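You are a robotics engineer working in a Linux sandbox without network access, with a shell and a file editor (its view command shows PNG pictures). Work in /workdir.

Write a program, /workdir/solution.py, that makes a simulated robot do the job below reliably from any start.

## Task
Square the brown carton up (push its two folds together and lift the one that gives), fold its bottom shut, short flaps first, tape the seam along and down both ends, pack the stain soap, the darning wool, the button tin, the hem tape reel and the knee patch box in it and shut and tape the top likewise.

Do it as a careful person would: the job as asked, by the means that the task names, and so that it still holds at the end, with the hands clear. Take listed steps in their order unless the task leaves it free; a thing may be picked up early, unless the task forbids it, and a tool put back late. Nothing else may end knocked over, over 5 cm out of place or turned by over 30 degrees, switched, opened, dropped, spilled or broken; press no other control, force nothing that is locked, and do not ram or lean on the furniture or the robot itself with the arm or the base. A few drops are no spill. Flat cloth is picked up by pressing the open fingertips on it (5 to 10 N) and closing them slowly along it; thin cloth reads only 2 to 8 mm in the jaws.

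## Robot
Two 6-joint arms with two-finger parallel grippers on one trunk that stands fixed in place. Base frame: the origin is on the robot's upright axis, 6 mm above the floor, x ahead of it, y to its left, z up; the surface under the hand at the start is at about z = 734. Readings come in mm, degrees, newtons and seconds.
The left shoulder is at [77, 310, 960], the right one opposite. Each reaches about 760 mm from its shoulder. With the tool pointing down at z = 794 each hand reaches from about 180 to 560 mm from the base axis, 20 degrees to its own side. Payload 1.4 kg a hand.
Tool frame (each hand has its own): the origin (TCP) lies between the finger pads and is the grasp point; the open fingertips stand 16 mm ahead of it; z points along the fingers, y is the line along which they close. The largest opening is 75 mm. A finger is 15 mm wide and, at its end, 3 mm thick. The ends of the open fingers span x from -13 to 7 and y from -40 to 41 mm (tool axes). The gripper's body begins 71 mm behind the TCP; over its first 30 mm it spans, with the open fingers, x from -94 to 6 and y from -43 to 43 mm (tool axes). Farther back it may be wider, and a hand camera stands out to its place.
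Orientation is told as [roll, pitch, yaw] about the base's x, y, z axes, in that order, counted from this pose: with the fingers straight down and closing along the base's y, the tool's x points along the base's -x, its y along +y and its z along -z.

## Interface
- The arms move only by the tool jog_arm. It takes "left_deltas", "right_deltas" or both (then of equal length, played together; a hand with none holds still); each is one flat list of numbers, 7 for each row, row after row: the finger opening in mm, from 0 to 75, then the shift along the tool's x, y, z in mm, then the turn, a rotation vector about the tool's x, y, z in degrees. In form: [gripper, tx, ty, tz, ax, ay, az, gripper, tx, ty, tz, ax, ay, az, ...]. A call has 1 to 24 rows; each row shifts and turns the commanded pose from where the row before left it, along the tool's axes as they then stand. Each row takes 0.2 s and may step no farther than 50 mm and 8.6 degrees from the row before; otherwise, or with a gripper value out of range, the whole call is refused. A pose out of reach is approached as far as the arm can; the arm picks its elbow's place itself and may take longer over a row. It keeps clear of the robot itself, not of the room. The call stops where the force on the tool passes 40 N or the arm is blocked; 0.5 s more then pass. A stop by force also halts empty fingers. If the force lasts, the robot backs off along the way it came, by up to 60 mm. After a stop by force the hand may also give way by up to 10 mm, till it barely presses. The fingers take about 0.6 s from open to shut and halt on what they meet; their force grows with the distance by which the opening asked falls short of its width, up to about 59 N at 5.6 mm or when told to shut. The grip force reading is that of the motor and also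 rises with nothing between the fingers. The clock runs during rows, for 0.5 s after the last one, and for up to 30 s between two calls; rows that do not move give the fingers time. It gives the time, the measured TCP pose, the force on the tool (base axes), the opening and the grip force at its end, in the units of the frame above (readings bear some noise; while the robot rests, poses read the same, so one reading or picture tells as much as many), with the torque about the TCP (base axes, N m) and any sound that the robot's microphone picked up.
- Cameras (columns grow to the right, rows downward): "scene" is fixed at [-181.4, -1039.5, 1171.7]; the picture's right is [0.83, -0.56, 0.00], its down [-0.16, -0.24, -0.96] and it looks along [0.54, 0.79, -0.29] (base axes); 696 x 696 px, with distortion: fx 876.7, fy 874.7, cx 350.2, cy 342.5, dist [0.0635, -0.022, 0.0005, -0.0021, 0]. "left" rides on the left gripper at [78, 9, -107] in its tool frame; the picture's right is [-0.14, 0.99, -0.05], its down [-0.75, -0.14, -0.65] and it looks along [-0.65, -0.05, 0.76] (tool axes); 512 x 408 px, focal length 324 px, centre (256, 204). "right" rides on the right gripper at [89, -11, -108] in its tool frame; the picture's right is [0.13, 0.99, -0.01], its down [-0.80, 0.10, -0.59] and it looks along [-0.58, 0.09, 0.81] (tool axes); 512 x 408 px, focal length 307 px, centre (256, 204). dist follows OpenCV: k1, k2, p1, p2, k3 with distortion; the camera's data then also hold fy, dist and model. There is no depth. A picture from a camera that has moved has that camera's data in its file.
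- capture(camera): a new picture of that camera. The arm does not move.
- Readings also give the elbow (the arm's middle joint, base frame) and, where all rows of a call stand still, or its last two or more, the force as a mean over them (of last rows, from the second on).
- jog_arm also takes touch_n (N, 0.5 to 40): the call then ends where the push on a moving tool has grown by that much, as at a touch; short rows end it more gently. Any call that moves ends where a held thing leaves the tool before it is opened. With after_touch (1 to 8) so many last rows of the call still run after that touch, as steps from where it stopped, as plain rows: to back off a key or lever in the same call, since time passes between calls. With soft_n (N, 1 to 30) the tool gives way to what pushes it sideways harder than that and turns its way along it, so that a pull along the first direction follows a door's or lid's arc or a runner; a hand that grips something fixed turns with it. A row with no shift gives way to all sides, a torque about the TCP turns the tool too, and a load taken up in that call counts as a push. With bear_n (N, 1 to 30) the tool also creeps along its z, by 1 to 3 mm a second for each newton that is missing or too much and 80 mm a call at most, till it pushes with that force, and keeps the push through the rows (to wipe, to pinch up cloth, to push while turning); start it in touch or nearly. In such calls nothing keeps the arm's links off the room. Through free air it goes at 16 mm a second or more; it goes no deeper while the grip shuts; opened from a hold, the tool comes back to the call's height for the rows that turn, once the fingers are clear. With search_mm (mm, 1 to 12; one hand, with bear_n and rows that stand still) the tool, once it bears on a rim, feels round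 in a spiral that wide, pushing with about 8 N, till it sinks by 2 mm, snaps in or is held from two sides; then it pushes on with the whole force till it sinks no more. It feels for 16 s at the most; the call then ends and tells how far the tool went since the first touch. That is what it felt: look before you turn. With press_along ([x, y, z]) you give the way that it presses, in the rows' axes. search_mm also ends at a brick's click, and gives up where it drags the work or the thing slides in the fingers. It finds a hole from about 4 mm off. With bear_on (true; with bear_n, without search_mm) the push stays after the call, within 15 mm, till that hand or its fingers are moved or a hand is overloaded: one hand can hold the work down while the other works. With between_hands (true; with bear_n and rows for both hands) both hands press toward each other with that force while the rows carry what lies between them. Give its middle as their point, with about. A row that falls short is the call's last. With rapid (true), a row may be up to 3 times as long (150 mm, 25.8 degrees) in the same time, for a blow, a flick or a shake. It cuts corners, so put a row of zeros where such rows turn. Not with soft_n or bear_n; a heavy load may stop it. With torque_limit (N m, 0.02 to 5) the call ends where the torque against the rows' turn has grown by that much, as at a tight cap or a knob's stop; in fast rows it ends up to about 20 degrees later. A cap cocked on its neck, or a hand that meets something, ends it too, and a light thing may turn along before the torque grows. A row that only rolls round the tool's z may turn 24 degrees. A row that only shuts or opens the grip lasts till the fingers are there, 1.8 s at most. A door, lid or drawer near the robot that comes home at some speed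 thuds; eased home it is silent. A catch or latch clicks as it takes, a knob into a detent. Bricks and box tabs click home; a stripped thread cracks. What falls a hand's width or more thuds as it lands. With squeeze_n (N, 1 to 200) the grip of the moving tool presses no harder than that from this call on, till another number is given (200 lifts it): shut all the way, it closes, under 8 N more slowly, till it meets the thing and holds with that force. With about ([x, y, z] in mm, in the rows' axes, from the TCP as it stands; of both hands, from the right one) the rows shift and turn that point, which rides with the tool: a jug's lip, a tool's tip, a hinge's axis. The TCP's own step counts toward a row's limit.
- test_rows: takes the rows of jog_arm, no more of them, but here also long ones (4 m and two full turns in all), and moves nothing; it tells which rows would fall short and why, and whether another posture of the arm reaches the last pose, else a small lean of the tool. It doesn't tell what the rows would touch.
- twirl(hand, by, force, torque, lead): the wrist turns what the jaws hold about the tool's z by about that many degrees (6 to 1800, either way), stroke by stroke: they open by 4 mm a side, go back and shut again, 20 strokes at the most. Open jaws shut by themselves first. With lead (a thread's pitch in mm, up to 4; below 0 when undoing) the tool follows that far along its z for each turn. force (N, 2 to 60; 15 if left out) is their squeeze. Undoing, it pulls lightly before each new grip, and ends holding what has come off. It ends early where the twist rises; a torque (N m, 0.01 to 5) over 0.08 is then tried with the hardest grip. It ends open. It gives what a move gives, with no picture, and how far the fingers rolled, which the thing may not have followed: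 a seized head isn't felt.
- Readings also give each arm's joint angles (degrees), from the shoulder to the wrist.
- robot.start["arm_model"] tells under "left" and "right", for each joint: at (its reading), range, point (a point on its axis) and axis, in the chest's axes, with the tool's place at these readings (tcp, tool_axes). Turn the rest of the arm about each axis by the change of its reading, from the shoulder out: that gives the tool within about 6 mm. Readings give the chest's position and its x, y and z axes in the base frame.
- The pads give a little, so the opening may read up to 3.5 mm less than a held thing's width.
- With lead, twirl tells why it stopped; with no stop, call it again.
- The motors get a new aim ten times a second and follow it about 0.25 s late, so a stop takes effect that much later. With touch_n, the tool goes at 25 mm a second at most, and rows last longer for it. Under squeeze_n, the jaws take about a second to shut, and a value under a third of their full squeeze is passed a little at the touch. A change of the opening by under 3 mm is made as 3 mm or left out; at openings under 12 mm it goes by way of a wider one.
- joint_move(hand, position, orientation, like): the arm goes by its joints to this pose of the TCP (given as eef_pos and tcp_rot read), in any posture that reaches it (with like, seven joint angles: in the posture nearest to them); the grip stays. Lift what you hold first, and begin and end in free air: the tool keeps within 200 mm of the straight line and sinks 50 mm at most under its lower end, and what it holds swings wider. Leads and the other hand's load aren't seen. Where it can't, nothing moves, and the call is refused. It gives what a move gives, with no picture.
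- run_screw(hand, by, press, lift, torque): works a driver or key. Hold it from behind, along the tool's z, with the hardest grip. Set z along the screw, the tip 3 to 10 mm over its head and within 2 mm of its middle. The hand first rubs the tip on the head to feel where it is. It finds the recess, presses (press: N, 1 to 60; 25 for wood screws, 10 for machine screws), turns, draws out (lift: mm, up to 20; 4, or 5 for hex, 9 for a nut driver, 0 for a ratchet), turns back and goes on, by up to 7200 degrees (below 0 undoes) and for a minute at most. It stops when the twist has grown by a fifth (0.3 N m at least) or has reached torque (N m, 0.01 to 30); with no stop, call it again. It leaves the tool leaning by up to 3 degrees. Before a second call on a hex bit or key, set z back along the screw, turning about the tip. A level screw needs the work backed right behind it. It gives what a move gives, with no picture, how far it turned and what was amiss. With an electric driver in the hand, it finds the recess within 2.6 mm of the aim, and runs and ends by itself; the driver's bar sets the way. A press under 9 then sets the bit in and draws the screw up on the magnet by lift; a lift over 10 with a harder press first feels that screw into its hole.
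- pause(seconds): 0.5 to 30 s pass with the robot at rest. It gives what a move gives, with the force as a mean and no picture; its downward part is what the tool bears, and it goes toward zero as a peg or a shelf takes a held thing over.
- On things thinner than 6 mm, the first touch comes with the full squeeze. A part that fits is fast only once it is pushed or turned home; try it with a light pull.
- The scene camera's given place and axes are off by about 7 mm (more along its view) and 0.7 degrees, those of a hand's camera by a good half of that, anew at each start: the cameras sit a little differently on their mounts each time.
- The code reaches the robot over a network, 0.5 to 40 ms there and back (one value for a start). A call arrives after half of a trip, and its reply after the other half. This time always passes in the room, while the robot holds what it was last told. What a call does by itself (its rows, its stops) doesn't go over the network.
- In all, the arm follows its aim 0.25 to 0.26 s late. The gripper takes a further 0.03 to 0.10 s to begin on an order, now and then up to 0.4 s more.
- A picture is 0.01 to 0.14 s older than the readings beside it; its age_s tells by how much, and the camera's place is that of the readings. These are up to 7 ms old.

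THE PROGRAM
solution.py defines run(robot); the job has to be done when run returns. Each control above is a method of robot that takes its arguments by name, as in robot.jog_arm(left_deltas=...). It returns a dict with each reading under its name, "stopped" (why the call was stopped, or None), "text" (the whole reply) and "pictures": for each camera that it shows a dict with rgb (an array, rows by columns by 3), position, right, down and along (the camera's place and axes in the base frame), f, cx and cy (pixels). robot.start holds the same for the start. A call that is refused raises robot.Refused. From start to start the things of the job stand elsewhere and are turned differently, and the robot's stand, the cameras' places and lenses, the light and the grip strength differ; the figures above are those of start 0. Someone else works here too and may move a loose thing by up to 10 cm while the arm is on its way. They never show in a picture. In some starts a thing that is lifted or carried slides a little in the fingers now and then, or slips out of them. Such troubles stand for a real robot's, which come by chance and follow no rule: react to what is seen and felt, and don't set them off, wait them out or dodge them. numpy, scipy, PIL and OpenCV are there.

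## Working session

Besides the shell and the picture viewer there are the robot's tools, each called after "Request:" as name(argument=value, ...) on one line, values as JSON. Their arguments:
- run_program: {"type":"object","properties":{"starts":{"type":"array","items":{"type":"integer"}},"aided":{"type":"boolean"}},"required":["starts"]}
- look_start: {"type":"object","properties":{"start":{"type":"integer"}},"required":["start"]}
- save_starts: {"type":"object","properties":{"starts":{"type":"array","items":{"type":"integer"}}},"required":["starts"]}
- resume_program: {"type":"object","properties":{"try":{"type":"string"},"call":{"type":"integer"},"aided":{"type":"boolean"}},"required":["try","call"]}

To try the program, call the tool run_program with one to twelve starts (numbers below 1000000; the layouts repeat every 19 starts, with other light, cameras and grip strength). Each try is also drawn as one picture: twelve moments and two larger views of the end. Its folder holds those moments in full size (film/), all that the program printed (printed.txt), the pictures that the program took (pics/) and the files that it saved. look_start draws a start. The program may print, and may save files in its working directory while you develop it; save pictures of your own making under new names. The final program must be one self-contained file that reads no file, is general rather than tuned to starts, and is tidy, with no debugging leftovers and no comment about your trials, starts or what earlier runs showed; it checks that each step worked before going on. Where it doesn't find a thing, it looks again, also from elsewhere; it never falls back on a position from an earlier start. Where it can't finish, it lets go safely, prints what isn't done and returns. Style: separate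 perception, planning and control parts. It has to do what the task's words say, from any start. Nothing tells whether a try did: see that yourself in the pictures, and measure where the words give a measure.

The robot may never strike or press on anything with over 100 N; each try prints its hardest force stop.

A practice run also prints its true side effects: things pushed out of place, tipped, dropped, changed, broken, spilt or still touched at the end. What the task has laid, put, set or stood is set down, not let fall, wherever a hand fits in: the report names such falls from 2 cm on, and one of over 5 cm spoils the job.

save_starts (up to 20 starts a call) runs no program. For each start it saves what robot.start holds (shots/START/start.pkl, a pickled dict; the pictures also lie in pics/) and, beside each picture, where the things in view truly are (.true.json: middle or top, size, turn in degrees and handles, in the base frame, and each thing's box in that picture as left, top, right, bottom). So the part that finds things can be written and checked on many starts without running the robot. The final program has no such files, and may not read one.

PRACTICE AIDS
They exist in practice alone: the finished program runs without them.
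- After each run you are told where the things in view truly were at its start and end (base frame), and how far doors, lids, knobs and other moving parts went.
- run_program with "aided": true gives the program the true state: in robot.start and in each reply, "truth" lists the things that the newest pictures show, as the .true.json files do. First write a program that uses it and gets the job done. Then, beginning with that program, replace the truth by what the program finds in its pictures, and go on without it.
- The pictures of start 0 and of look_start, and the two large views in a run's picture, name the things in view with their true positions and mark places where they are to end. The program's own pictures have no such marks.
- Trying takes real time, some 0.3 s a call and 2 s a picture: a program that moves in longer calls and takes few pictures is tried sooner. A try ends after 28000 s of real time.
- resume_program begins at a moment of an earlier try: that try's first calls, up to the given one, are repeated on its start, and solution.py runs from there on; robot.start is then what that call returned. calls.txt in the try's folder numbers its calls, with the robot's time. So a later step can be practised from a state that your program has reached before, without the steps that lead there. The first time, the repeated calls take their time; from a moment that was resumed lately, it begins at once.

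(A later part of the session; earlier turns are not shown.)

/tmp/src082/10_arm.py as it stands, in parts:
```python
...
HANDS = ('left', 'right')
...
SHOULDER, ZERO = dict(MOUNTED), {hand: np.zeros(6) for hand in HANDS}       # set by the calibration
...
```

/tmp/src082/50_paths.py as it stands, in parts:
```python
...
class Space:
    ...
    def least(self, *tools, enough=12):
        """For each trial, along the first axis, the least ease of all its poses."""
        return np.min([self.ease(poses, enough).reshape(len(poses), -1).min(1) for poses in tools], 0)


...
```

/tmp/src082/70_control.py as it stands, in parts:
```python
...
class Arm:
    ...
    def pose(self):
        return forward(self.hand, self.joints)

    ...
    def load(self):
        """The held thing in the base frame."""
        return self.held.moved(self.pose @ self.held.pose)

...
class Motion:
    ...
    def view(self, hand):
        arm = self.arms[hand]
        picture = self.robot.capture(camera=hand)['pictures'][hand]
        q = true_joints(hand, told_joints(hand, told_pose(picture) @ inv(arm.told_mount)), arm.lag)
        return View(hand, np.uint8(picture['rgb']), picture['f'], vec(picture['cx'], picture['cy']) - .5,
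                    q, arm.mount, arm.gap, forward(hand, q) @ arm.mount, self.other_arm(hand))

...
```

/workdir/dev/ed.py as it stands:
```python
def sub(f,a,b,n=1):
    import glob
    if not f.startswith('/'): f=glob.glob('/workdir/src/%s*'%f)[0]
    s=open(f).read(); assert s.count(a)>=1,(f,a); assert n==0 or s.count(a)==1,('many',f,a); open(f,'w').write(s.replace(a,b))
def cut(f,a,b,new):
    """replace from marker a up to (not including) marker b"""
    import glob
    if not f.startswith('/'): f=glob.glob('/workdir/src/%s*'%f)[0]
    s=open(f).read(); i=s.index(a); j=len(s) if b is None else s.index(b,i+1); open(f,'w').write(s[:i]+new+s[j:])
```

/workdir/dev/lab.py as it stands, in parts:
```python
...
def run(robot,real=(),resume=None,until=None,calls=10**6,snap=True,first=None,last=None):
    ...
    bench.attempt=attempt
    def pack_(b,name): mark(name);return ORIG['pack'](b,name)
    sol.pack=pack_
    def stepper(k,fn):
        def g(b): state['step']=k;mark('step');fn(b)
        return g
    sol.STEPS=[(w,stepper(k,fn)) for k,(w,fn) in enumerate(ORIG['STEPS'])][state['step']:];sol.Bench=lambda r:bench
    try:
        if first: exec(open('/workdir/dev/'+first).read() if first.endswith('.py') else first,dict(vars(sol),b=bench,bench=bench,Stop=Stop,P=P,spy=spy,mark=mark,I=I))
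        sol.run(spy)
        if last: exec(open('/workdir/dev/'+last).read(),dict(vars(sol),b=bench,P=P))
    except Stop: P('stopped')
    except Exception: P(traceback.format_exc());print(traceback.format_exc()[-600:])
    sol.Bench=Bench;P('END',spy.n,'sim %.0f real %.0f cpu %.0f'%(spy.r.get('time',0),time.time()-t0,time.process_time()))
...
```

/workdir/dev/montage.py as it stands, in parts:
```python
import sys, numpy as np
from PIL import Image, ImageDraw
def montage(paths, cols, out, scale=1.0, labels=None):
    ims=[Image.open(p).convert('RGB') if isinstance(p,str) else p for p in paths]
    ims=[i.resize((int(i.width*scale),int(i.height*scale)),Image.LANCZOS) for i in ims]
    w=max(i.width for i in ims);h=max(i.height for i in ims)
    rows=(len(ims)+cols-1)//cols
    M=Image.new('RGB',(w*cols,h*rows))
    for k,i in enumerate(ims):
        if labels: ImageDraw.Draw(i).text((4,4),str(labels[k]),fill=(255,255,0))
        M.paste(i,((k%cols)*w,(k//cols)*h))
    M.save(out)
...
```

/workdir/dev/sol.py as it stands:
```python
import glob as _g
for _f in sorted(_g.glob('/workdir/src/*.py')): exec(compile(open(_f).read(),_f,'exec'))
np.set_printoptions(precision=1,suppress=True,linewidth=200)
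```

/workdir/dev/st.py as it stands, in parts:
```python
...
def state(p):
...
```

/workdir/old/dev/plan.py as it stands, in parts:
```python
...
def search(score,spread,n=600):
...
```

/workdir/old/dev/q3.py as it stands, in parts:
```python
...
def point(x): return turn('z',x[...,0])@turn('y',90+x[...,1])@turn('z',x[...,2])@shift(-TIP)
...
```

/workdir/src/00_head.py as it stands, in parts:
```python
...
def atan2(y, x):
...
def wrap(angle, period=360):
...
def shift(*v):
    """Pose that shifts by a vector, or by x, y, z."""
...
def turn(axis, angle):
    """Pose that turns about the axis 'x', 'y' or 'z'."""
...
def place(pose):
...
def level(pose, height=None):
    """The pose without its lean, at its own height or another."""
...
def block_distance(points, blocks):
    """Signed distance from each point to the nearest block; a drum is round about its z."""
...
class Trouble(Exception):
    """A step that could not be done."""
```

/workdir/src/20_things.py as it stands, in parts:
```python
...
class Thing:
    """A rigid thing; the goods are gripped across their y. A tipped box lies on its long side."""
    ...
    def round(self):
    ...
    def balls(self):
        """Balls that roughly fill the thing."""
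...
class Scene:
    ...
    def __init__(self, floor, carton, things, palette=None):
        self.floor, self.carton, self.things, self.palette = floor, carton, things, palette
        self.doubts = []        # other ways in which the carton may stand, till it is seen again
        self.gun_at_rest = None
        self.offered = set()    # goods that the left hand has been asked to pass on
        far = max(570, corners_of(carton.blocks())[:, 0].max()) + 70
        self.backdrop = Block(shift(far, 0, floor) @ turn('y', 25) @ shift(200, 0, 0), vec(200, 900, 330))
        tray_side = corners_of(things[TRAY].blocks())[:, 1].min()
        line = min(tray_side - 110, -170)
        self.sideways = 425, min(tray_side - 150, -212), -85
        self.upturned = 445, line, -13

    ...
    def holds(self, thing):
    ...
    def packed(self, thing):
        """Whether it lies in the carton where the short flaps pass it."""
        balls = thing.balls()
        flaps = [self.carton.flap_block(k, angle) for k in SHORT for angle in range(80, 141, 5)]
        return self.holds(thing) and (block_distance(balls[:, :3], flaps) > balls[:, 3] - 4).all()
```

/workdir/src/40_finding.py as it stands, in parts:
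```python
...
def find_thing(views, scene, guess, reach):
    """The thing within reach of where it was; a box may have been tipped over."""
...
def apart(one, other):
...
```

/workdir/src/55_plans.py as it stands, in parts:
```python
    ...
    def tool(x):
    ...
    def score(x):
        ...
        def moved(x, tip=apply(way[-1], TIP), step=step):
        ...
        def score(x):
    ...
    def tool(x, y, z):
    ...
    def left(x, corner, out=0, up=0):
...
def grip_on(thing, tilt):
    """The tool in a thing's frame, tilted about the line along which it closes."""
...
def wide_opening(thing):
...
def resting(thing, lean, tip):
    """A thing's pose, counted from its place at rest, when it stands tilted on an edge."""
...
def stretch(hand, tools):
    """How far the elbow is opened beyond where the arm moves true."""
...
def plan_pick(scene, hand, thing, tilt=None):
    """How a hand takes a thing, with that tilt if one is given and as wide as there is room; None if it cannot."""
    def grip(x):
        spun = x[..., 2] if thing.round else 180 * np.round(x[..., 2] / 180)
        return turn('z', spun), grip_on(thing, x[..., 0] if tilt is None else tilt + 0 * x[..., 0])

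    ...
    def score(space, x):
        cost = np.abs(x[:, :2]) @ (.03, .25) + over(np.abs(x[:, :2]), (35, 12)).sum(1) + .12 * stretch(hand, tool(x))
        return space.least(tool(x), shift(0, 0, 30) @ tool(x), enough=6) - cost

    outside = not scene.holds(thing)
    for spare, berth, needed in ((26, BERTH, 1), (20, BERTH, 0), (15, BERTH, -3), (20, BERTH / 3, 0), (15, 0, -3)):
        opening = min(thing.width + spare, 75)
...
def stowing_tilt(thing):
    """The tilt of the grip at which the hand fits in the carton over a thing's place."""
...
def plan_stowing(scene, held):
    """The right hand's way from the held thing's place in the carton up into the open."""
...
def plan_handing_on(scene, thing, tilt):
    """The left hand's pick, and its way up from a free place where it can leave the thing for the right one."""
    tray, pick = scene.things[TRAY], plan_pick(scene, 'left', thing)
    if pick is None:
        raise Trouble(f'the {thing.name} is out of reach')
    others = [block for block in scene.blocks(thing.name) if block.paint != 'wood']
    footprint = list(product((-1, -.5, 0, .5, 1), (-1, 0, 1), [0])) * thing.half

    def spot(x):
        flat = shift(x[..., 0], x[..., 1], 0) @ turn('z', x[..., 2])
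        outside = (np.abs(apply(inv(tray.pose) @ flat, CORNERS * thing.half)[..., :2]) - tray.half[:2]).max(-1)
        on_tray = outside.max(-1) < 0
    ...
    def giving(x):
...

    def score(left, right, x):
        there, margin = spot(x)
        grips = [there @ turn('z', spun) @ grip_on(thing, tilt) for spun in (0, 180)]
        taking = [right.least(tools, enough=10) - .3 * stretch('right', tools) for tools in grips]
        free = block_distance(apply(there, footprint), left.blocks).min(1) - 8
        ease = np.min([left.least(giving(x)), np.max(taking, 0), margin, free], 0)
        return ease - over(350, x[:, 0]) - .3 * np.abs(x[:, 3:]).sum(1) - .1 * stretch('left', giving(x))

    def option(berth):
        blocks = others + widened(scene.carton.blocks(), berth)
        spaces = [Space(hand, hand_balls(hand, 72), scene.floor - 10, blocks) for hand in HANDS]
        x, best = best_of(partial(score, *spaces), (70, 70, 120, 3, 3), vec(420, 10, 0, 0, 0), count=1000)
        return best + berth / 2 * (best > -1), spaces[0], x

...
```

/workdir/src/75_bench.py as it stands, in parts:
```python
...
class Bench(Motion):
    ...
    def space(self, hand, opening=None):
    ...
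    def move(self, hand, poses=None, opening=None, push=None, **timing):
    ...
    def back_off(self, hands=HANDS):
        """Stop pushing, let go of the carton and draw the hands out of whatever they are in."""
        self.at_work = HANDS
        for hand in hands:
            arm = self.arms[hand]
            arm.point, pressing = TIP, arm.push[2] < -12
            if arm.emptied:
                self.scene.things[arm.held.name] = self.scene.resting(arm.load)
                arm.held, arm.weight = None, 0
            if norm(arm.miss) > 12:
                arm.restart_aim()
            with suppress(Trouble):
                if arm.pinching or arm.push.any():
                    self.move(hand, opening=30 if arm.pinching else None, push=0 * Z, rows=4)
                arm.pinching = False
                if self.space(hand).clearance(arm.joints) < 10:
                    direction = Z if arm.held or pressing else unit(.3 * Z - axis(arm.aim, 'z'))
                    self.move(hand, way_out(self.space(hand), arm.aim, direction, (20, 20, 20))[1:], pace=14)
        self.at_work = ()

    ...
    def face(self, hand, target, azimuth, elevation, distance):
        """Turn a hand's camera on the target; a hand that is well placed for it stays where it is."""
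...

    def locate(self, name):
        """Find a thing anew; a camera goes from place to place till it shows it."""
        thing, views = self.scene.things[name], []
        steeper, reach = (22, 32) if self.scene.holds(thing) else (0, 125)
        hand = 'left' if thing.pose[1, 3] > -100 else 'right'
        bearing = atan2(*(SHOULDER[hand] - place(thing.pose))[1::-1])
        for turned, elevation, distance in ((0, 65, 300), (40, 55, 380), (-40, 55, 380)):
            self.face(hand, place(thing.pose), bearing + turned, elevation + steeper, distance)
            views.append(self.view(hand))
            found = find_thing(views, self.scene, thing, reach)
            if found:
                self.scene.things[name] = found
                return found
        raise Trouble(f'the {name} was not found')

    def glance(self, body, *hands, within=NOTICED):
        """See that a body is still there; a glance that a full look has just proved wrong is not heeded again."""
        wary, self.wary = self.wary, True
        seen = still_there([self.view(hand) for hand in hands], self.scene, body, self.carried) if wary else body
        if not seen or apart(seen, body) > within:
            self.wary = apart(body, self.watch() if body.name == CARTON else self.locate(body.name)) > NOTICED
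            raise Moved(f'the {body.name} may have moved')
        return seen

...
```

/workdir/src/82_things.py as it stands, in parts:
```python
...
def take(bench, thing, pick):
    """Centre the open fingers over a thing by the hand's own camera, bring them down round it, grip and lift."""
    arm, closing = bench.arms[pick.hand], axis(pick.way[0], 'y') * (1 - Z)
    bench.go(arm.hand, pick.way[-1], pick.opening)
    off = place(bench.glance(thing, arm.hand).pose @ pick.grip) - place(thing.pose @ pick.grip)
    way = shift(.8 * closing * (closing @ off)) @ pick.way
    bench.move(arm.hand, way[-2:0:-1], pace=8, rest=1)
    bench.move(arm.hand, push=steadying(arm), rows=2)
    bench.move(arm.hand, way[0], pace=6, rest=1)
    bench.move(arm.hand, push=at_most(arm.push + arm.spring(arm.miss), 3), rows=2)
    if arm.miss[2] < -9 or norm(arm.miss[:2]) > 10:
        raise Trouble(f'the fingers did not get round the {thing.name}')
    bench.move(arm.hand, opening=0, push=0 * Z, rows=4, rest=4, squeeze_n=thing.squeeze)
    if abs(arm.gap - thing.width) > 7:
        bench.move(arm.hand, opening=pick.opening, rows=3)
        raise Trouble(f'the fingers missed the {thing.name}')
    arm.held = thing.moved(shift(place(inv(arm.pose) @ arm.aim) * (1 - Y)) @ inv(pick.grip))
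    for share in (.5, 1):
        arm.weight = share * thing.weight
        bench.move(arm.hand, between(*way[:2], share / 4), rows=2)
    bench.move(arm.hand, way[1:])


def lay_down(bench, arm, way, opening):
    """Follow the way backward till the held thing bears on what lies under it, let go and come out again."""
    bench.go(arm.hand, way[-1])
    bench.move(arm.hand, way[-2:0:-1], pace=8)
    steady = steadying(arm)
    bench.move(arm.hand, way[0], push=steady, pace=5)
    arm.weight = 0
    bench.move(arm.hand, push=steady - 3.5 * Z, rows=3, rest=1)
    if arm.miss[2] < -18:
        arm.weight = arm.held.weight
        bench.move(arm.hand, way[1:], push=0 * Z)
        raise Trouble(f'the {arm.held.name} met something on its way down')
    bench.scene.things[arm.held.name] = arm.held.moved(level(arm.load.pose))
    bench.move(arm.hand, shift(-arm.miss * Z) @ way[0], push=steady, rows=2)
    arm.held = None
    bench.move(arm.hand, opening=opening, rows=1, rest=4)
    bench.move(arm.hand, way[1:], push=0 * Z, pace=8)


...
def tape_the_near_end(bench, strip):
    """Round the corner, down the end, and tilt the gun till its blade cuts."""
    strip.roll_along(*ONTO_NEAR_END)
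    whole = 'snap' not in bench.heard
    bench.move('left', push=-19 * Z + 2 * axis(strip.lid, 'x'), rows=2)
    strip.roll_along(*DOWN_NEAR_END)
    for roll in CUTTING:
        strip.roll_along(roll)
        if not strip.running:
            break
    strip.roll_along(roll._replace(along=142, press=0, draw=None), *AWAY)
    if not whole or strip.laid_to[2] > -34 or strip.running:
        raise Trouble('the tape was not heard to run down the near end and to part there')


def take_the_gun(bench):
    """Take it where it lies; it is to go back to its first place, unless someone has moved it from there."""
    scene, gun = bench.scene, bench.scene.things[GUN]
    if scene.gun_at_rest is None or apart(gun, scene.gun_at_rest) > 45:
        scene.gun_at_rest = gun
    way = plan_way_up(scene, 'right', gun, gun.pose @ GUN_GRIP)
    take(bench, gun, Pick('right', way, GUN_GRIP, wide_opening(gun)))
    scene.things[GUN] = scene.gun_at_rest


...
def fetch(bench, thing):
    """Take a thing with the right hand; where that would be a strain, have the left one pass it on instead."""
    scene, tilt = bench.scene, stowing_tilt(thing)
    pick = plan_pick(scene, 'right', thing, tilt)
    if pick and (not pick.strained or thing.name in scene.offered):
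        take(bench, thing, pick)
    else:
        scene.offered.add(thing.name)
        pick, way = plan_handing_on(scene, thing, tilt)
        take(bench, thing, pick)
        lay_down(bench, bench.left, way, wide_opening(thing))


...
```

```bash
cd /workdir && grep -l "held thing left\|slipped out" runs/*/printed.txt | wc -l; for f in $(grep -l "held thing left\|slipped out" runs/*/log.txt); do echo "== $f"; grep -B2 -A0 -E "^!! Setback: (a move was cut short \(stopped in row [0-9]+ \((left|right) hand\): the held|a thing slipped)" $f | grep -v "^!!" | grep -v "^--" | sed -E 's/C\[.*u\[[^]]*\] //; s/: the held thing.*//' | cut -c1-120 | paste - -; done; ls runs | wc -l
```

```text
22
== runs/028_start7/log.txt
== runs/067_start26/log.txt
  # 539 ['stopped in row 5 (right hand)	540 take:19 R[353 88 812] m[0 0 0] F[0 0 -2] g6 held[10 10 -63]
== runs/067_start27/log.txt
  # 475 ['heard: thud', 'stopped in row 5 (right hand)	476 go:44 R[450 -186 970] m[0 0 0] F[0 0 -1] g21 held[-49 32 -186]
== runs/067_start29/log.txt
  # 595 ['stopped in row 2 (right hand)	596 take:18 R[470 170 758] m[0 0 0] F[0 -1 1] g53 held[4 -1 3]
== runs/067_start30/log.txt
  # 561 ['heard: thud', 'stopped in row 7 (right hand)	562 go:44 R[455 -201 1003] m[0 0 0] F[0 -1 1] g12 held[29 -3 -190]
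== runs/075_start79/log.txt
  # 736 ['stopped in row 8 (right hand)	738 take:19 R[340 -644 845] m[0 0 0] F[0 0 0] g0 held[-13 -11 -90]
== runs/076_start115/log.txt
  # 424 ['stopped in row 7 (right hand)	426 take:19 R[468 33 834] m[0 0 0] F[0 0 -1] g0 held[4 -2 -77]
== runs/080_start127/log.txt
  # 521 ['stopped in row 5 (right hand)	523 take:28 R[400 90 805] m[0 0 0] F[0 0 0] g0 held[2 -4 -49]
== runs/081_start140/log.txt
  # 655 ['stopped in row 8 (left hand)	657 go:48 L[495 108 829] m[0 0 0] F[0 0 -2] g0 held[30 13 -71]
== runs/083_start148/log.txt
  # 598 ['stopped in row 5 (left hand)	600 take:28 L[424 247 802] m[0 -1 0] F[0 0 -1] g0 held[-2 1 -50]
== runs/101_start185/log.txt
  # 389 ['heard: thud', 'stopped in row 24 (right hand)	391 go:48 R[398 -436 986] m[0 0 0] F[0 0 0] g0 held[38 248 -254]
== runs/101_start190/log.txt
  # 617 ['stopped in row 6 (left hand)	619 lay_down:36 L[375 56 769] m[0 0 0] F[0 0 -1] g0 held[3 0 -14]
== runs/101_start195/log.txt
  # 545 ['stopped in row 5 (right hand)	547 take:28 R[355 98 805] m[0 0 0] F[0 0 0] g11 held[2 2 -51]
  # 573 ['stopped in row 1 (right hand)	575 go:48 R[355 102 827] m[0 0 0] F[0 0 0] g16 held[2 -1 -73]
== runs/102_start199/log.txt
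  # 465 ['stopped in row 7 (right hand)	467 go:48 R[369 -8 837] m[0 0 0] F[0 0 0] g0 held[-9 -1 -95]
  # 530 ['stopped in row 6 (left hand)	532 lay_down:34 L[361 -1 787] m[0 0 0] F[0 0 -1] g0 held[2 1 -33]
== runs/107_start201/log.txt
  # 456 ['stopped in row 4 (right hand)	458 lay_down:34 R[410 -604 818] m[0 0 0] F[-1 0 1] g0 held[-17 -56 -65]
== runs/110_start206/log.txt
  # 450 ['stopped in row 7 (right hand)	452 take:28 R[357 -6 814] m[0 0 0] F[0 0 -1] g0 held[2 2 -60]
228
```

```bash
cd /workdir && ls runs/109_start206/pics/*.png | xargs -n1 basename | sort -n | tail -28 | paste - - - - - - - -; cat dev/tl; dev/tl 110_start206 | head -60
```

```text
333_left.png	334_right.png	340_right.png	342_right.png	353_right.png	407_right.png	420_left.png	421_right.png
425_left.png	426_right.png	433_left.png	434_right.png	442_right.png	444_right.png	456_right.png	509_right.png
522_left.png	523_right.png	527_left.png	528_right.png	535_left.png	536_right.png	544_right.png	546_right.png
558_right.png	611_right.png	623_left.png	624_right.png				
#!/bin/bash
# taping log of a run folder
sed -n '/find_held/,$p' /workdir/runs/$1*/log.txt | grep -E 'roll_alo|heard|!!|tape_the' | sed 's/roll_alo:[0-9]* //; s/R\[[^]]*\] //; s/g2[0-9] held\[[^]]*\]//; s/ t0 sq[0-9]* u\[[^]]*\]//' | awk '/heard/{h=$4$5;next}{print $0, h; h=""}' | cut -c1-130
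307 C[462 -191 875] y176 m[2 -2 0] F[0 0 4]  T[-134 -4 -59] lean 15 yaw 3 roll -2 
308 m[-2 -2 -1] F[0 0 4]  T[-126 -4 -59] lean 14 yaw 5 roll -2 
309 m[-2 0 1] F[-6 0 4]  T[-126 -4 -59] lean 14 yaw 5 roll -2 
310 tape_the:127 L[461 -200 937] m[-2 7 -15] F[4 -1 -22] g21 
311 m[1 1 3] F[-6 1 5]  T[-125 -1 -55] lean 14 yaw 2 roll -1 
312 C[457 -191 875] y176 m[7 -2 -10] F[-6 0 7]  T[-126 -4 -38] lean 15 yaw 4 roll -2 rip']
313 m[4 -2 -1] F[-6 0 6]  T[-125 -4 -38] lean 16 yaw 4 roll -2 
314 m[2 -1 -3] F[-6 0 6]  T[-126 -3 -27] lean 19 yaw 3 roll -2 
315 m[2 -2 -3] F[-6 0 6]  T[-125 -3 -18] lean 22 yaw 4 roll -2 rip']
316 tape_the:132 L[463 -200 937] m[-4 6 -16] F[1 -1 -22] g21 
317 m[-2 -2 -2] F[0 0 6]  T[-129 -4 -3] lean 24 yaw 3 roll -2 
318 m[-2 -1 -4] F[-1 0 6]  T[-123 -4 18] lean 27 yaw 2 roll -2 
319 m[-1 1 -2] F[0 0 5]  T[-107 -2 17] lean 28 yaw 2 roll -2 
320 m[-10 2 -9] F[-1 0 0]  T[-103 -1 12] lean 33 yaw 2 roll -2 rip']
321 m[-12 3 -9] F[-2 0 -5]  T[-102 1 12] lean 33 yaw 1 roll -1 
322 m[4 0 -5] F[-4 0 -6]  T[-79 -2 12] lean 32 yaw 2 roll -2 rip']
323 m[11 -6 -2] F[-3 0 -6]  T[-61 -7 13] lean 33 yaw 1 roll -3 rip']
324 m[11 -7 -2] F[1 0 -7]  T[-61 -7 13] lean 33 yaw 1 roll -3 
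325 tape_the:150 L[464 -199 936] m[-5 5 -15] F[1 0 -7] g21 
326 tape_the:151 L[450 -180 943] m[-4 2 -7] F[0 0 -2] g21 
327 tape_the:152 L[503 -136 935] m[0 -3 3] F[-1 1 1] g0 
328 tape_the:153 L[509 -143 933] m[-6 4 -13] F[0 0 -1] g0 
329 tape_the:154 L[508 -145 936] m[-5 6 -16] F[0 0 -20] g0 
330 m[4 -4 -1] F[-1 0 -7]  T[-51 -6 12] lean 35 yaw 2 roll -3 rip']
331 m[5 -4 0] F[-1 0 -6]  T[-25 -4 12] lean 36 yaw 1 roll -2 rip']
332 m[3 0 2] F[-2 0 -6]  T[1 -2 12] lean 40 yaw 1 roll -2 rip,rip']
333 m[1 3 1] F[-1 1 -7]  T[29 1 12] lean 43 yaw 1 roll -1 rip']
334 m[4 -1 0] F[0 2 -8]  T[59 -3 11] lean 44 yaw 0 roll -2 rip']
335 m[4 -2 1] F[-1 1 -7]  T[75 -4 12] lean 46 yaw -0 roll -2 rip']
336 m[5 -2 1] F[0 2 -8]  T[88 -4 12] lean 47 yaw -0 roll -2 rip']
337 m[5 -1 2] F[0 2 -8]  T[95 -4 12] lean 47 yaw -0 roll -2 
338 m[3 -1 1] F[-2 1 -7]  T[99 -5 12] lean 49 yaw -1 roll -2 
339 m[5 -9 -3] F[-1 0 1]  T[106 -10 13] lean 49 yaw -1 roll -4 
340 m[6 -10 -4] F[-1 0 1]  T[109 -8 12] lean 50 yaw -0 roll -4 
341 m[14 -7 6] F[3 2 -1]  T[134 -4 1] lean 47 yaw 1 roll -4 
342 m[15 -5 10] F[3 2 -1]  T[147 0 -12] lean 46 yaw 1 roll -3 
343 m[11 -3 8] F[3 1 0]  T[145 1 -22] lean 47 yaw 2 roll -3 
344 m[3 4 6] F[5 1 1]  T[126 8 -24] lean 49 yaw 1 roll -0 
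345 tape_the:163 L[505 -147 937] m[-2 9 -16] F[-1 0 -21] g0 
346 m[2 4 4] F[6 1 2]  T[126 8 -27] lean 49 yaw 1 roll -0 rip']
347 m[2 4 4] F[5 0 3]  T[126 7 -39] lean 49 yaw 1 roll -0 
348 m[2 4 6] F[4 -1 4]  T[126 7 -52] lean 48 yaw 2 roll -1 rip']
349 m[1 3 1] F[5 0 3]  T[127 5 -58] lean 47 yaw 1 roll -1 
350 C[460 -194 875] y178 m[-3 1 -1] F[4 0 3]  T[127 -5 -60] lean 41 yaw 2 roll -1 snap']
351 m[-5 -5 -10] F[2 2 1]  T[141 -12 -47] lean 42 yaw 2 roll -3 
352 m[-2 -4 -2] F[0 0 3]  T[147 -11 7] lean 42 yaw 2 roll -3 
353 m[-2 0 -2] F[-1 0 4]  T[100 -6 55] lean 42 yaw 3 roll -2 
!! Setback: a move was cut short (stopped in row 7 (right hand): the held thing left the tool; the commanded pose is now the measu
MARK 826 tape_the_seam sim 1719 real 1815 
849 m[2 0 1] F[2 1 2]  T[-127 0 -60] lean 16 yaw 0 roll -1 
850 m[-10 1 16] F[-1 0 4]  T[-128 0 -75] lean 16 yaw 2 roll -1 
851 m[-8 2 17] F[-8 -1 6]  T[-128 1 -75] lean 16 yaw 0 roll -1 
852 tape_the:127 C[465 -177 801] y-180 L[482 -182 862] m[-3 5 -14] F[3 0 -21] g21 rip']
853 m[14 0 11] F[-5 0 6]  T[-126 -2 -63] lean 13 yaw 1 roll -1 
854 m[12 -3 -21] F[-5 0 6]  T[-125 -6 -26] lean 15 yaw 0 roll -2 snap,rip']
855 m[10 -4 -11] F[-5 1 4]  T[-126 -7 -26] lean 15 yaw 0 roll -2 
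856 m[10 -2 -2] F[-5 1 3]  T[-127 -7 -27] lean 16 yaw 0 roll -2 
857 m[9 -1 -1] F[-4 1 4]  T[-127 -6 -16] lean 21 yaw -2 roll -1 rip']
858 tape_the:132 L[482 -182 860] m[-4 5 -12] F[1 -1 -21] g21 
859 m[0 -4 -7] F[1 0 4]  T[-135 -8 4] lean 24 yaw -1 roll -2 
```

View /workdir/runs/109_start206/film.png

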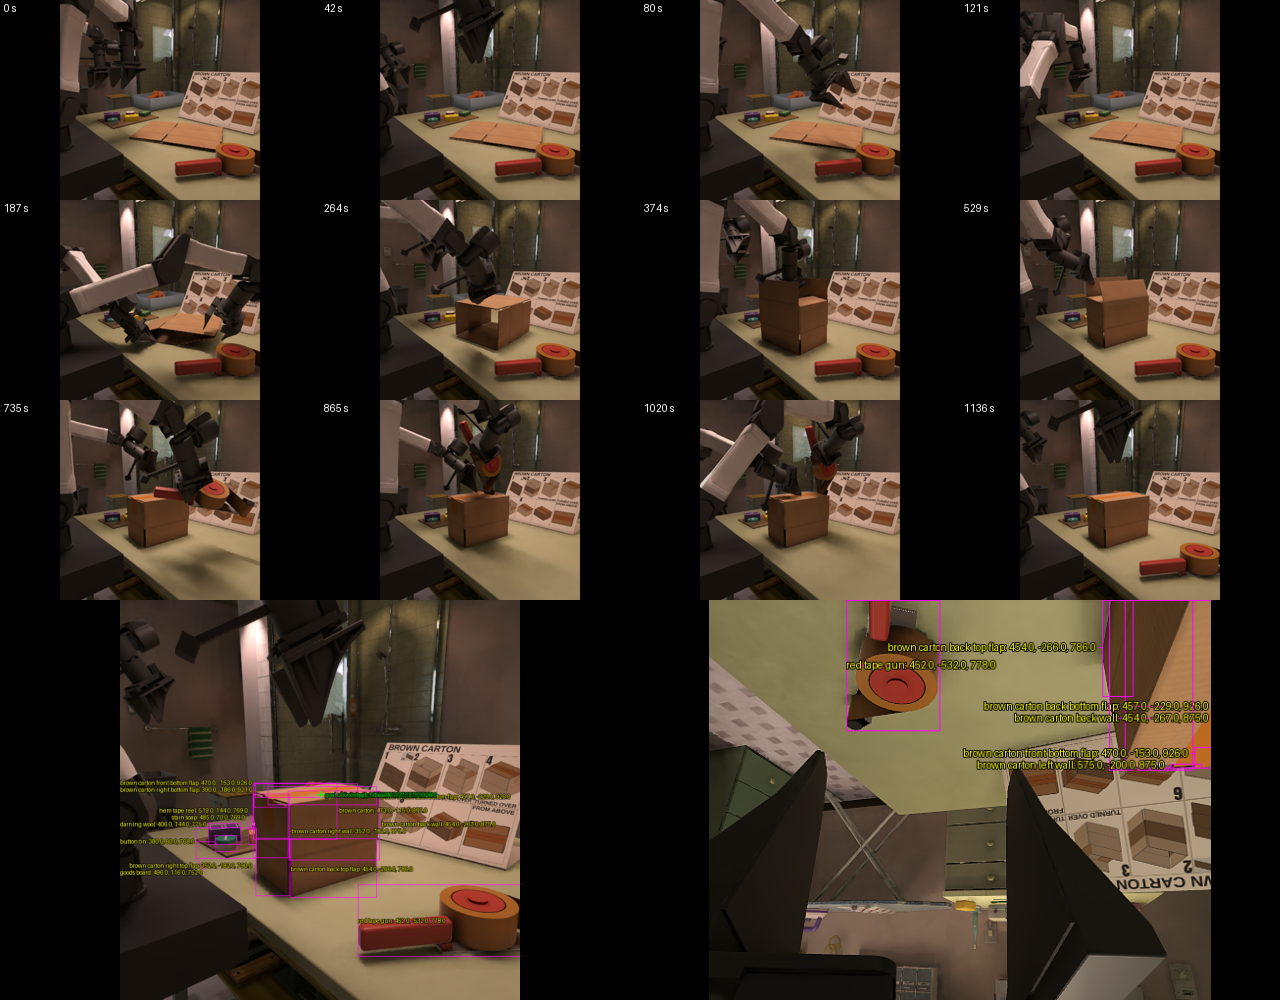

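```bash
cd /workdir && cat dev/legs.py; cat dev/walls.py; sed -n '/^class View/,/^class Overhead/p' src/30_cameras.py; grep -n "def tint_of" -A8 src/35_fitting.py; ls -d runs/10[0-9]_* runs/110* | wc -l; ls runs/102_start19*/d_*find_carton* | wc -l; df -h /workdir | tail -1
```

```text
# rectified end walls with tape (10 mm ticks): rows = bottom near leg, bottom far leg, top near leg, [top far leg]
from st import *
import sys,os
def rect(w,c,k,down=False):
    x,z=np.meshgrid(np.arange(-45,45,.5),np.arange(52.5,-50,-.5))
    p=apply(inv(w.pose)@c.wall(k),vec(x,2,-z if down else z));uv=np.float32(p[...,:2]/p[...,2:]*w.focal+w.centre)
    im=cv2.remap(w.rgb,uv[...,0],uv[...,1],cv2.INTER_LINEAR);im=np.uint8(np.clip(im*150./(1+np.median(im[...,0])),0,255));im[::20,:12]=255;return im
rows=[]
for d in sorted(glob.glob('/workdir/runs/%s_*'%sys.argv[1])):
    state(sorted(glob.glob(d+'/s_*.pkl'))[-1].split('runs/')[1]);row=[];up=False
    for f in sorted(glob.glob(d+'/d_*find_carton.pkl')):
        (v,sc,g,*_),t=pickle.load(open(f,'rb'))
        if g[0].shut and (len(row)!=1 or g[0].pose[2,2]<0):
            c=find_carton(v,sc,g)
            if not c: continue
            row.append(rect(v[1],c,min(SHORT,key=lambda k:c.wall(k)[0,3])))
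    row=(row+[np.zeros((205,180,3),np.uint8)]*3)[:3]
    if os.path.exists(d+'/far.pkl'):
        vs,c,k=pickle.load(open(d+'/far.pkl','rb'));row+=[rect(w,c,k) for w in vs[:1]]
    rows.append(np.vstack(row))
n=max(len(r) for r in rows)
cv2.imwrite('/workdir/view/a.png',np.hstack([np.pad(r,((0,n-len(r)),(0,0),(0,0))) for r in rows])[...,::-1])
# true roller depth on both end walls, call by call, with sounds
import sys,glob,re
for d in sorted(glob.glob('/workdir/runs/'+sys.argv[1])):
    L=open(d+'/log.txt').read().split('\n');out=[];cur=None
    print(d.split('/')[-1])
    last=None
    for i,l in enumerate(L):
        m=re.search(r'T\[\s*(-?\d+)\s+(-?\d+)\s+(-?\d+)\]',l)
        if 'roll_alo' in l and m:
            a,s,z=map(int,m.groups());n=int(l.split()[0])
            h=''
            if i and 'heard' in L[i-1]: h=''.join(w[0] for w in re.findall('rip|snap',L[i-1])).replace('s','S')
            w='far' if a<-115 else 'near' if a>112 else 'top'
            if w!=cur or n-last>3:
                out.append('\n  %d far:'%n if w=='far' else ' | '+w+':');cur=w
            last=n
            if w=='top':
                if 'S' in h: out.append(' %d%s'%(a,h))
            else: out.append(' %s%d%s'%('~' if abs(a)>130 else '',z,h))
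        elif 'tape_the' in l and 'heard' in L[i-1]: out.append(' (%s)'%''.join(w[0] for w in re.findall('rip|snap',L[i-1])).replace('s','S'))
    print(''.join(out)[1:])
class View(Picture):
    """A hand camera's picture, with the arm as it stood."""
    hand: str
    rgb: np.ndarray
    focal: float
    centre: np.ndarray
    joints: np.ndarray
    mount: np.ndarray
    opening: float
    pose: np.ndarray
    other_arm: tuple = ((), ())

    @cached_property
    def free(self):
        free = np.ones(self.rgb.shape[:2], np.uint8)
        finger = FINGER + Y * self.opening / 2
        for part in (RAIL, finger, finger * (1, -1, 1)):
            cv2.fillConvexPoly(free, self.outline(apply(self.pose @ inv(self.mount), part)), 0)
        for centre, radius in zip(*self.other_arm):
            depth = apply(inv(self.pose), centre)[2]
            if depth > 50:
                cv2.circle(free, np.int32(self.project(centre)), int(self.focal * radius / depth), 0, -1)
        return cv2.erode(free, np.ones((9, 9)), borderValue=0) > 0

    def corrected(self, errors):
        mount, tool = remount(self.mount, errors), forward(self.hand, self.joints + errors[:6])
        return replace(self, mount=mount, pose=shift(shoulder_error(errors)) @ tool @ mount)


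class Overhead(Picture):
16:def tint_of(balanced):
17-    return np.log(balanced + np.float32(.03)) @ np.float32([[100, 50], [-100, 50], [0, -100]])
18-
19-
20-def likeness(picture, paint, palette):
21-    """For each pixel, from -1 to 1, how much more it looks like the paint than like the table or the room."""
22-    if paint is None or palette is None:
23-        return np.zeros(picture.free.shape, np.int8)
24-    light = palette[picture.hand]
43
85
/dev/vda        252G   19G   64G  23% /
```

```bash
cd /workdir && python3 - <<'E'
from PIL import Image, ImageEnhance
import sys
sys.path.insert(0,'dev')
from montage import *
fs=['420_left','421_right','522_left','523_right','623_left','624_right']
ims=[Image.open(f'runs/109_start206/pics/{f}.png').rotate(180).crop((100,110,420,380)).point(lambda v:255*(v/255)**.6) for f in fs]
montage(ims,6,'view/a.png',1,fs)
E
```

```text
(no output)
```

View /workdir/view/a.png

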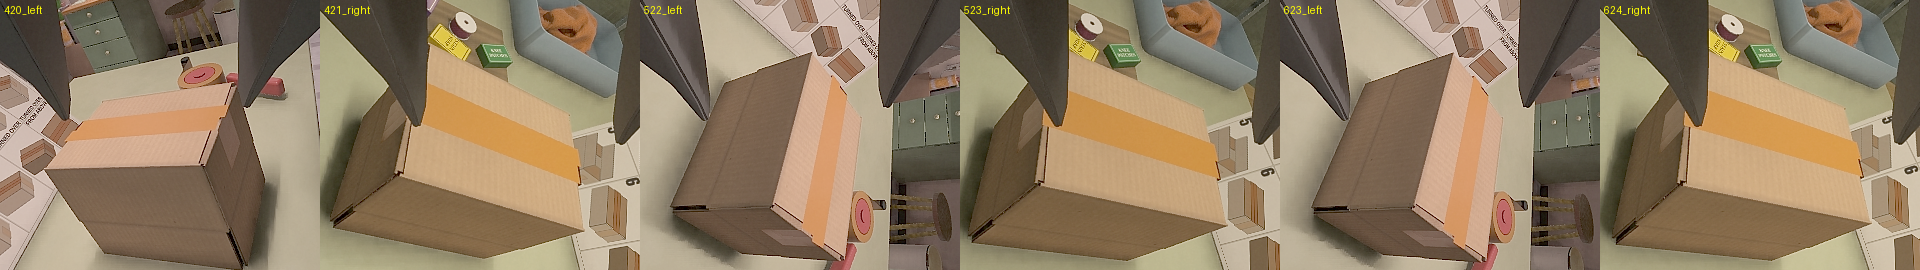

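```bash
cd /workdir && cat > dev/near.py <<'E'
# near wall: est/true depth and sounds
import sys,glob,re
AIM=[-17,-28,-40,-48,-51,-53,-55,-56]
for pat in sys.argv[1:]:
  for d in sorted(glob.glob('/workdir/runs/'+pat)):
    L=open(d+'/log.txt').read().split('\n');out=None;k=0;prev=''
    for i,l in enumerate(L):
        m=re.search(r'T\[\s*(-?\d+)\s+(-?\d+)\s+(-?\d+)\]',l);h=''
        if i and 'heard' in L[i-1]: h=''.join(w[0] for w in re.findall('rip|snap',L[i-1])).replace('s','S')
        if 'tape_the:' in l and prev and prev[0]>115: out=[d.split('/')[-1],'(%d%s)%s'%(prev[2],prev[3],h)];k=0
        if 'roll_alo' in l and m:
            a,s,z=map(int,m.groups());prev=(a,s,z,h)
            if out:
                if a>135 or k>7: print(*out);out=None;continue
                mz=int(re.search(r'm\[(.*?)\]',l).group(1).split()[2]);out.append('%d/%d%s'%(AIM[k]-mz,z,h)+(' s%d'%s if abs(s)>10 else ''));k+=1
E
python3 dev/near.py '10[3-8]_*' '110_*'
```

```text
103_start202 (-28r) -29/-32r -39/-43r -54/-58 -59/-63 -60/-63S
104_start201 (-18) -22/-20r -33/-30 -43/-42r -53/-52 -53/-53S
105_start197 (-25) -25/-28 -34/-37r -45/-48r -52/-56 -52/-56S
106_start199 (-17) -19/-22r -32/-34 -41/-41r -51/-52 -50/-53S
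107_start201 (-15) -21/-20r -27/-25r s-11 -44/-41r s-11 -50/-48 -52/-51S
110_start206 (-24) -21/-27r -32/-39 -46/-52r -49/-58 -50/-60S
110_start206 (-21) -22/-26r -31/-34 -43/-46r -53/-57Sr -58/-63S
110_start209 (-23) -28/-29 -39/-38 -50/-50r -57/-57 -59/-60S
110_start209 (-19) -23/-21 -35/-32r -50/-47 -56/-53Sr -58/-56S
110_start212 (-23) -21/-27r -31/-37 -40/-46r -52/-58 -56/-64S
110_start212 (-23) -23/-25r -33/-36 -46/-49r -55/-59Sr -58/-61S
```

```bash
cd /workdir && cat > /tmp/e1.py <<'E'
import sys; sys.path.insert(0,'/workdir/dev')
from ed import *
sub('20','''        self.offered = set()    # goods that the left hand has been asked to pass on
''','''        self.offered = set()    # goods that the left hand has just been asked to pass on
        self.unsettled = set()  # things on which fingers have closed, and that have not been set down since
''')
sub('20','''"""Whether it lies in the carton where the short flaps pass it."""''','''"""Whether it has been set down in the carton, where the short flaps pass it."""''')
sub('20','''        return self.holds(thing) and (block_distance(balls[:, :3], flaps) > balls[:, 3] - 4).all()''',
'''        passed = (block_distance(balls[:, :3], flaps) > balls[:, 3] - 4).all()
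        return passed and self.holds(thing) and thing.name not in self.unsettled''')
sub('82','''    bench.move(arm.hand, opening=0, push=0 * Z, rows=4, rest=4, squeeze_n=thing.squeeze)
    if abs(arm.gap - thing.width) > 7:
        bench.move(arm.hand, opening=pick.opening, rows=3)
        raise Trouble(f'the fingers missed the {thing.name}')
''','''    bench.scene.unsettled.add(thing.name)
    arm.pinching = True
    bench.move(arm.hand, opening=0, push=0 * Z, rows=4, rest=4, squeeze_n=thing.squeeze)
    if abs(arm.gap - thing.width) > 7:
        raise Trouble(f'the fingers missed the {thing.name}')
    arm.pinching = False
''')
sub('82','''    bench.scene.things[arm.held.name] = arm.held.moved(level(arm.load.pose))
''','''    bench.scene.things[arm.held.name] = arm.held.moved(level(arm.load.pose))
    bench.scene.unsettled.discard(arm.held.name)
''')
sub('82','strip.laid_to[2] > -34','strip.laid_to[2] > -27')
sub('82','''    if scene.gun_at_rest is None or apart(gun, scene.gun_at_rest) > 45:''',
'''    if scene.gun_at_rest is None or GUN not in scene.unsettled and apart(gun, scene.gun_at_rest) > 45:''')
sub('82','''    """Take a thing with the right hand; where that would be a strain, have the left one pass it on instead."""''',
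'''    """Take a thing with the right hand; where that would be a strain, first bring it to a handier place."""''')
sub('82','''thing.name in scene.offered):
        take(bench, thing, pick)''','''thing.name in scene.offered):
        scene.offered.discard(thing.name)
        take(bench, thing, pick)''')
sub('82','''        lay_down(bench, bench.left, way, wide_opening(thing))''','''        lay_down(bench, bench.arms[pick.hand], way, wide_opening(thing))''')
sub('75','''        """Stop pushing, let go of the carton and draw the hands out of whatever they are in."""''','''        """Stop pushing, let go of what is only pinched and draw the hands out of whatever they are in."""''')
sub('75','opening=30 if arm.pinching else None','opening=min(arm.gap + 27, 75) if arm.pinching else None')
s=open('/workdir/src/75_bench.py').read()
a=s.index('    def locate(self, name):');b=s.index('    def glance(')
s=s[:a]+'''    def look_for(self, guess):
        """A camera goes round a place till it shows the thing there; None if it does not."""
        inside, views = self.scene.holds(guess), []
        reach = 32 if inside and guess.name not in self.scene.unsettled else 125
        hand = 'left' if guess.pose[1, 3] > -100 else 'right'
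        bearing = atan2(*(SHOULDER[hand] - place(guess.pose))[1::-1])
        for turned, elevation, distance in ((0, 65, 300), (40, 55, 380), (-40, 55, 380)):
            self.face(hand, place(guess.pose), bearing + turned, elevation + 22 * inside, distance)
            views.append(self.view(hand))
            found = find_thing(views, self.scene, guess, reach)
            if found:
                return found
        return None

    def locate(self, name):
        """Find a thing anew: where it was or, unless it is packed, round about."""
        thing = self.scene.things[name]
        stowed = self.scene.holds(thing) and name not in self.scene.unsettled
        for way in (0 * Z,) if stowed else (0 * Z, Y, -Y, X, -X):
            found = self.look_for(thing.moved(shift(160 * way) @ thing.pose))
            if found:
                self.scene.things[name] = found
                return found
        raise Trouble(f'the {name} was not found')

'''+s[b:]
open('/workdir/src/75_bench.py','w').write(s)
sub('55','''    """The left hand's pick, and its way up from a free place where it can leave the thing for the right one."""
    tray, pick = scene.things[TRAY], plan_pick(scene, 'left', thing)
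''','''    """A pick, and the way up from a free place where the thing can be left for the right hand to take well."""
    giver = 'right' if scene.holds(thing) else 'left'
    tray, pick = scene.things[TRAY], plan_pick(scene, giver, thing)
''')
sub('55','''    def score(left, right, x):''','''    def score(own, right, x):''')
sub('55','left.blocks).min(1) - 8','own.blocks).min(1) - 8')
sub('55','np.min([left.least(giving(x))','np.min([own.least(giving(x))')
sub('55',"stretch('left', giving(x))","stretch(giver, giving(x))")
sub('55',"scene.floor - 10, blocks) for hand in HANDS]","scene.floor - 10, blocks) for hand in (giver, 'right')]")
E
python3 /tmp/e1.py; grep -n "def plan_look" -A28 src/55_plans.py; cat dev/st.py; ls runs/110_start209/s_* | xargs -n1 basename | paste -s; grep -n "def hand_balls" -B22 -A16 src/10_arm.py
```

```text
52:def plan_look(space, mount, target, azimuth, elevation, distance, present):
53-    """Tool pose that shows the target past the fingers from about that direction; the present one if it will do."""
54-    def tool(x):
55-        sight = shift(target) @ pointing(180 + x[..., 0], x[..., 1], x[..., 2]) @ shift(0, 0, -x[..., 3])
56-        return sight @ turn('x', -PAST_FINGERS) @ inv(mount)
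57-
58-    def score(x):
59-        off = (x[:, [0, 1, 3]] - (azimuth, elevation, distance)) / (12 / cos(elevation), 8, distance / 12)
60-        return space.ease(tool(x), 20) - (off**2).sum(1) - np.abs(inverse(space.hand, tool(x))[:, 5]) / 30
61-
62-    starts = [(azimuth, elevation, roll, distance) for roll in range(0, 360, 45)]
63-    best = tool(settle(score, (20, 10, 25, 30), starts, 'look', -25, rounds=6))
64-    facing = unit(apply(inv(present @ mount @ turn('x', PAST_FINGERS)), target))[2] > cos(8)
65-    return present if facing and norm(place(present @ mount) - place(best @ mount)) < distance / 5 else best
66-
67-
68-def way_out(space, pose, direction, steps):
69-    """Poses, one after another, that draw the fingertips away in a direction, turning the hand as needed."""
70-    way = [pose]
71-    for step in steps:
72-        def moved(x, tip=apply(way[-1], TIP), step=step):
73-            return shift(tip + step * direction + x[..., :3]) @ spin(x[..., 3:]) @ shift(-tip) @ way[-1]
74-
75-        def score(x):
76-            cost = .15 * norm(x[:, :3]) + .2 * norm(x[:, 3:]) + np.abs(x[:, :3] @ direction)
77-            return space.ease(moved(x), 10) - cost
78-
79-        way.append(moved(best_of(score, vec(1, 1, 1, .5, .5, .5) * step / 5, rounds=6, count=80)[0]))
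80-    return np.array(way)
from sol import *
import sol,lab,pickle,glob
from lab import I,cs
np.set_printoptions(precision=1,suppress=True,linewidth=170)
def state(p):
    st=pickle.load(open(sorted(glob.glob('/workdir/runs/'+p+'*'))[0],'rb'))
    if 'cal' in st: SHOULDER.update(st['cal'][0]);ZERO.update(st['cal'][1])
    return st['bench']
def dry(k,n=0):
    fs=sorted(glob.glob('/workdir/view/dry/%d_*.pkl'%k),key=lambda f:int(f.split('_')[-1][:-4]));return [s for s in (pickle.load(open(f,'rb')) for f in fs) if s][n]
s_0002.pkl	s_0064.pkl	s_0094.pkl	s_0122.pkl	s_0137.pkl	s_0163.pkl	s_0189.pkl	s_0201.pkl	s_0214.pkl	s_0226.pkl	s_0240.pkl	s_0257.pkl	s_0284.pkl	s_0371.pkl	s_0403.pkl	s_0418.pkl	s_0438.pkl	s_0452.pkl	s_0467.pkl	s_0489.pkl	s_0503.pkl	s_0517.pkl	s_0531.pkl	s_0547.pkl	s_0569.pkl	s_0583.pkl	s_0599.pkl	s_0621.pkl	s_0635.pkl	s_0657.pkl	s_0682.pkl	s_0707.pkl	s_0718.pkl	s_0731.pkl	s_0745.pkl	s_0760.pkl	s_0775.pkl	s_0799.pkl
64-
65-def levers(poses, point):
66-    """Joint torques (6 x 3, N m) of unit forces at a point."""
67-    return np.stack([np.cross(axis(pose, name), point - place(pose))
68-                     for pose, (_, name) in zip(poses, LINKS)], -2) / 1000
69-
70-
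71-def gravity(poses):
72-    """Joint torques of the arm's own weight."""
73-    at = [place(pose) for pose in poses]
74-    weights = (((at[1] + at[2]) / 2, 12.8), ((at[2] + at[3]) / 2, 8.8), (at[4], 4.4),
75-               (apply(poses[5], (40, 0, 0)), 3.9), (apply(poses[6], (-30, 0, -90)), 6.9))
76-    return -sum(weight * levers(poses, point)[..., 2] * (np.arange(6) <= link)
77-                for link, (point, weight) in enumerate(weights, 1))
78-
79-
80-def true_joints(hand, read, lag):
81-    """Joint angles of the links, given those of the motors and their lag behind the command."""
82-    torque = gravity(chain(hand, read)) - STIFFNESS * lag
83-    return read + FLEX * torque + PLAY * np.tanh(torque / vec(.2, .2, .2, .05, .05, .05))
84-
85-
86:def hand_balls(hand, opening):
87-    """Balls (x, y, z, radius) that cover a hand and its camera, in the tool frame."""
88-    finger = [(-3, 1, 11, 4), (-7, 3, -15, 8), (-14, 5, -38, 13), (-10, 5, -60, 14), (-42, 5, -58, 14)]
89-    balls = [(x, side * (opening / 2 + y), z, r) for side in (1, -1) for x, y, z, r in finger]
90-    balls += [(x, y, -80, 12) for x in (-84, -58, -31, -4) for y in (-33, 0, 33)]
91-    balls += [(x, 0, x / 6 - 132, 8) for x in (5, 23, 41, 59)]
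92-    balls += [(-44, 0, -120, 32), (-44, 0, -166, 36), (89, 8 if hand == 'left' else -8, -116, 19)]
93-    return np.array(balls, float)
94-
95-
96-def arm_balls(hand, q, carried):
97-    """Centres and radii of balls that cover the arm and the balls that its tool carries."""
98-    poses = chain(hand, q)
99-    shoulder, elbow, wrist = (place(pose) for pose in poses[1:4])
100-    motor = apply(poses[4], [(0, 0, 46), (21, 0, 75), (-21, 0, 75), (0, 21, 75), (0, -21, 75)])
101-    links = [*(wrist + s * (elbow - wrist) for s in (0, .25, .5, .75, 1)), .6 * elbow + .4 * shoulder]
102-    centres = np.concatenate([apply(poses[6], carried[:, :3]), motor, np.stack(links, -2)], -2)
```

```bash
cd /workdir && cat > /tmp/e2.py <<'E'
import sys; sys.path.insert(0,'/workdir/dev')
from ed import *
sub('55','''        spun = x[..., 2] if thing.round else 180 * np.round(x[..., 2] / 180)
        return turn('z', spun), grip_on(''','''        spun = x[..., 2] - askew(x) + np.clip(askew(x), -most_askew, most_askew)
        return turn('z', spun), grip_on(''')
sub('55','''    def grip(x):
        spun = x[''','''    def askew(x):
        return wrap(x[..., 2], 180) * (not thing.round)

    def grip(x):
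        spun = x[''')
sub('55','''        return space.least(tool(x), shift(0, 0, 30) @ tool(x), enough=6) - cost

    outside = not scene.holds(thing)
''','''        return space.least(tool(x), shift(0, 0, 30) @ tool(x), enough=6) - cost - .01 * most_askew * np.abs(askew(x))

    outside = not scene.holds(thing)
    most_askew = 0 if outside else 16       # the walls leave the hand little room to turn
''')
E
python3 /tmp/e2.py; cat > dev/inpick.py <<'E'
from st import *
import time
b=state('110_start209/s_0452');sc=b['scene'];c=sc.carton
bottom=c.pose@turn('z',180*(c.pose[0,1]<0))
for name in ('stain soap','button tin'):
  for along,across in ((0,0),(-10,31),(-10,-32),(50,0),(-50,0),(70,25),(-70,-25),(0,42),(0,-42)):
    row=[]
    for yaw in ((-40,-25,-12,0,12,25,40) if name=='stain soap' else (0,)):
        t=sc.resting(Thing(name,bottom@shift(along,across,0)@turn('z',yaw)));old=sc.things[name];sc.things[name]=t
        a=plan_pick(sc,'right',t,stowing_tilt(t));bb=a or plan_pick(sc,'right',t)
        row.append('%s%2d'%('D' if a else 'h',bb.opening) if bb else ' - ');sc.things[name]=old
    print(name,along,across,*row,flush=True)
t=sc.resting(Thing('stain soap',bottom@shift(-50,0,0)));sc.things['stain soap']=t
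p,w=plan_handing_on(sc,t,stowing_tilt(t));print(p.hand,place(w))
E
time dev/py dev/inpick.py
```

```text
stain soap 0 0 h71 h71 D71 D71 D71 h71 h71
stain soap -10 31 D65 D71 D71 D71 D71 D60 D60
stain soap -10 -32  -  D60 D60 D60 D60 D60  - 
stain soap 50 0 h60 h71 h71 h71 h71 h71  - 
stain soap -50 0 h71 h71 h65 h71 h71 h60  - 
stain soap 70 25  -  h60 h60 h71 D60 D60 h71
stain soap -70 -25  -  D60 D60 D60 D60 D60 h60
stain soap 0 42 D60 D60 D60 D60 D60 D60 D60
stain soap 0 -42  -   -   -   -   -   -   - 
button tin 0 0 h75
button tin -10 31 h75
button tin -10 -32 h69
button tin 50 0 D75
button tin -50 0 D75
button tin 70 25 D75
button tin -70 -25 D69
button tin 0 42  - 
button tin 0 -42 h69
right [[361.6 -27.1 750.2]
 [359.5 -25.5 784.8]
 [359.5 -25.5 824.8]]
real	0m23.616s
user	0m23.133s
sys	0m0.102s
```

```bash
cd /workdir && cat > dev/y3.py <<'E'
# lets goods fall over or in the carton once each, to try the recovery
import sol,json
PLAN=json.load(open('/workdir/dev/drops.json'));done=set();stow0=sol.stow
def stow(bench):
    r=bench.right;n=r.held.name
    if n in PLAN and n not in done:
        done.add(n);k,dx,dy,yaw=PLAN[n];way=plan_stowing(bench.scene,r.held);bench.go('right',way[-1])
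        if k<6: bench.move('right',way[-2:k-1:-1],pace=8)
        bench.move('right',shift(place(r.aim)+(dx,dy,0))@turn('z',yaw)@shift(-place(r.aim))@r.aim)
        P('DROP',n);bench.move('right',opening=r.held.width+6,rows=1,rest=3);bench.move('right',opening=0,rows=3,rest=4)
    stow0(bench)
sol.stow=stow
E
echo '{"stain soap":[6,-25,10,25],"darning wool":[3,0,0,0],"button tin":[3,0,0,0],"hem tape reel":[2,0,0,0],"knee patch box":[3,0,0,0]}' > dev/drops.json; dev/use "real='all',first='y3.py',resume='110_start209',until='6step'"
```

```text
(no output)
```

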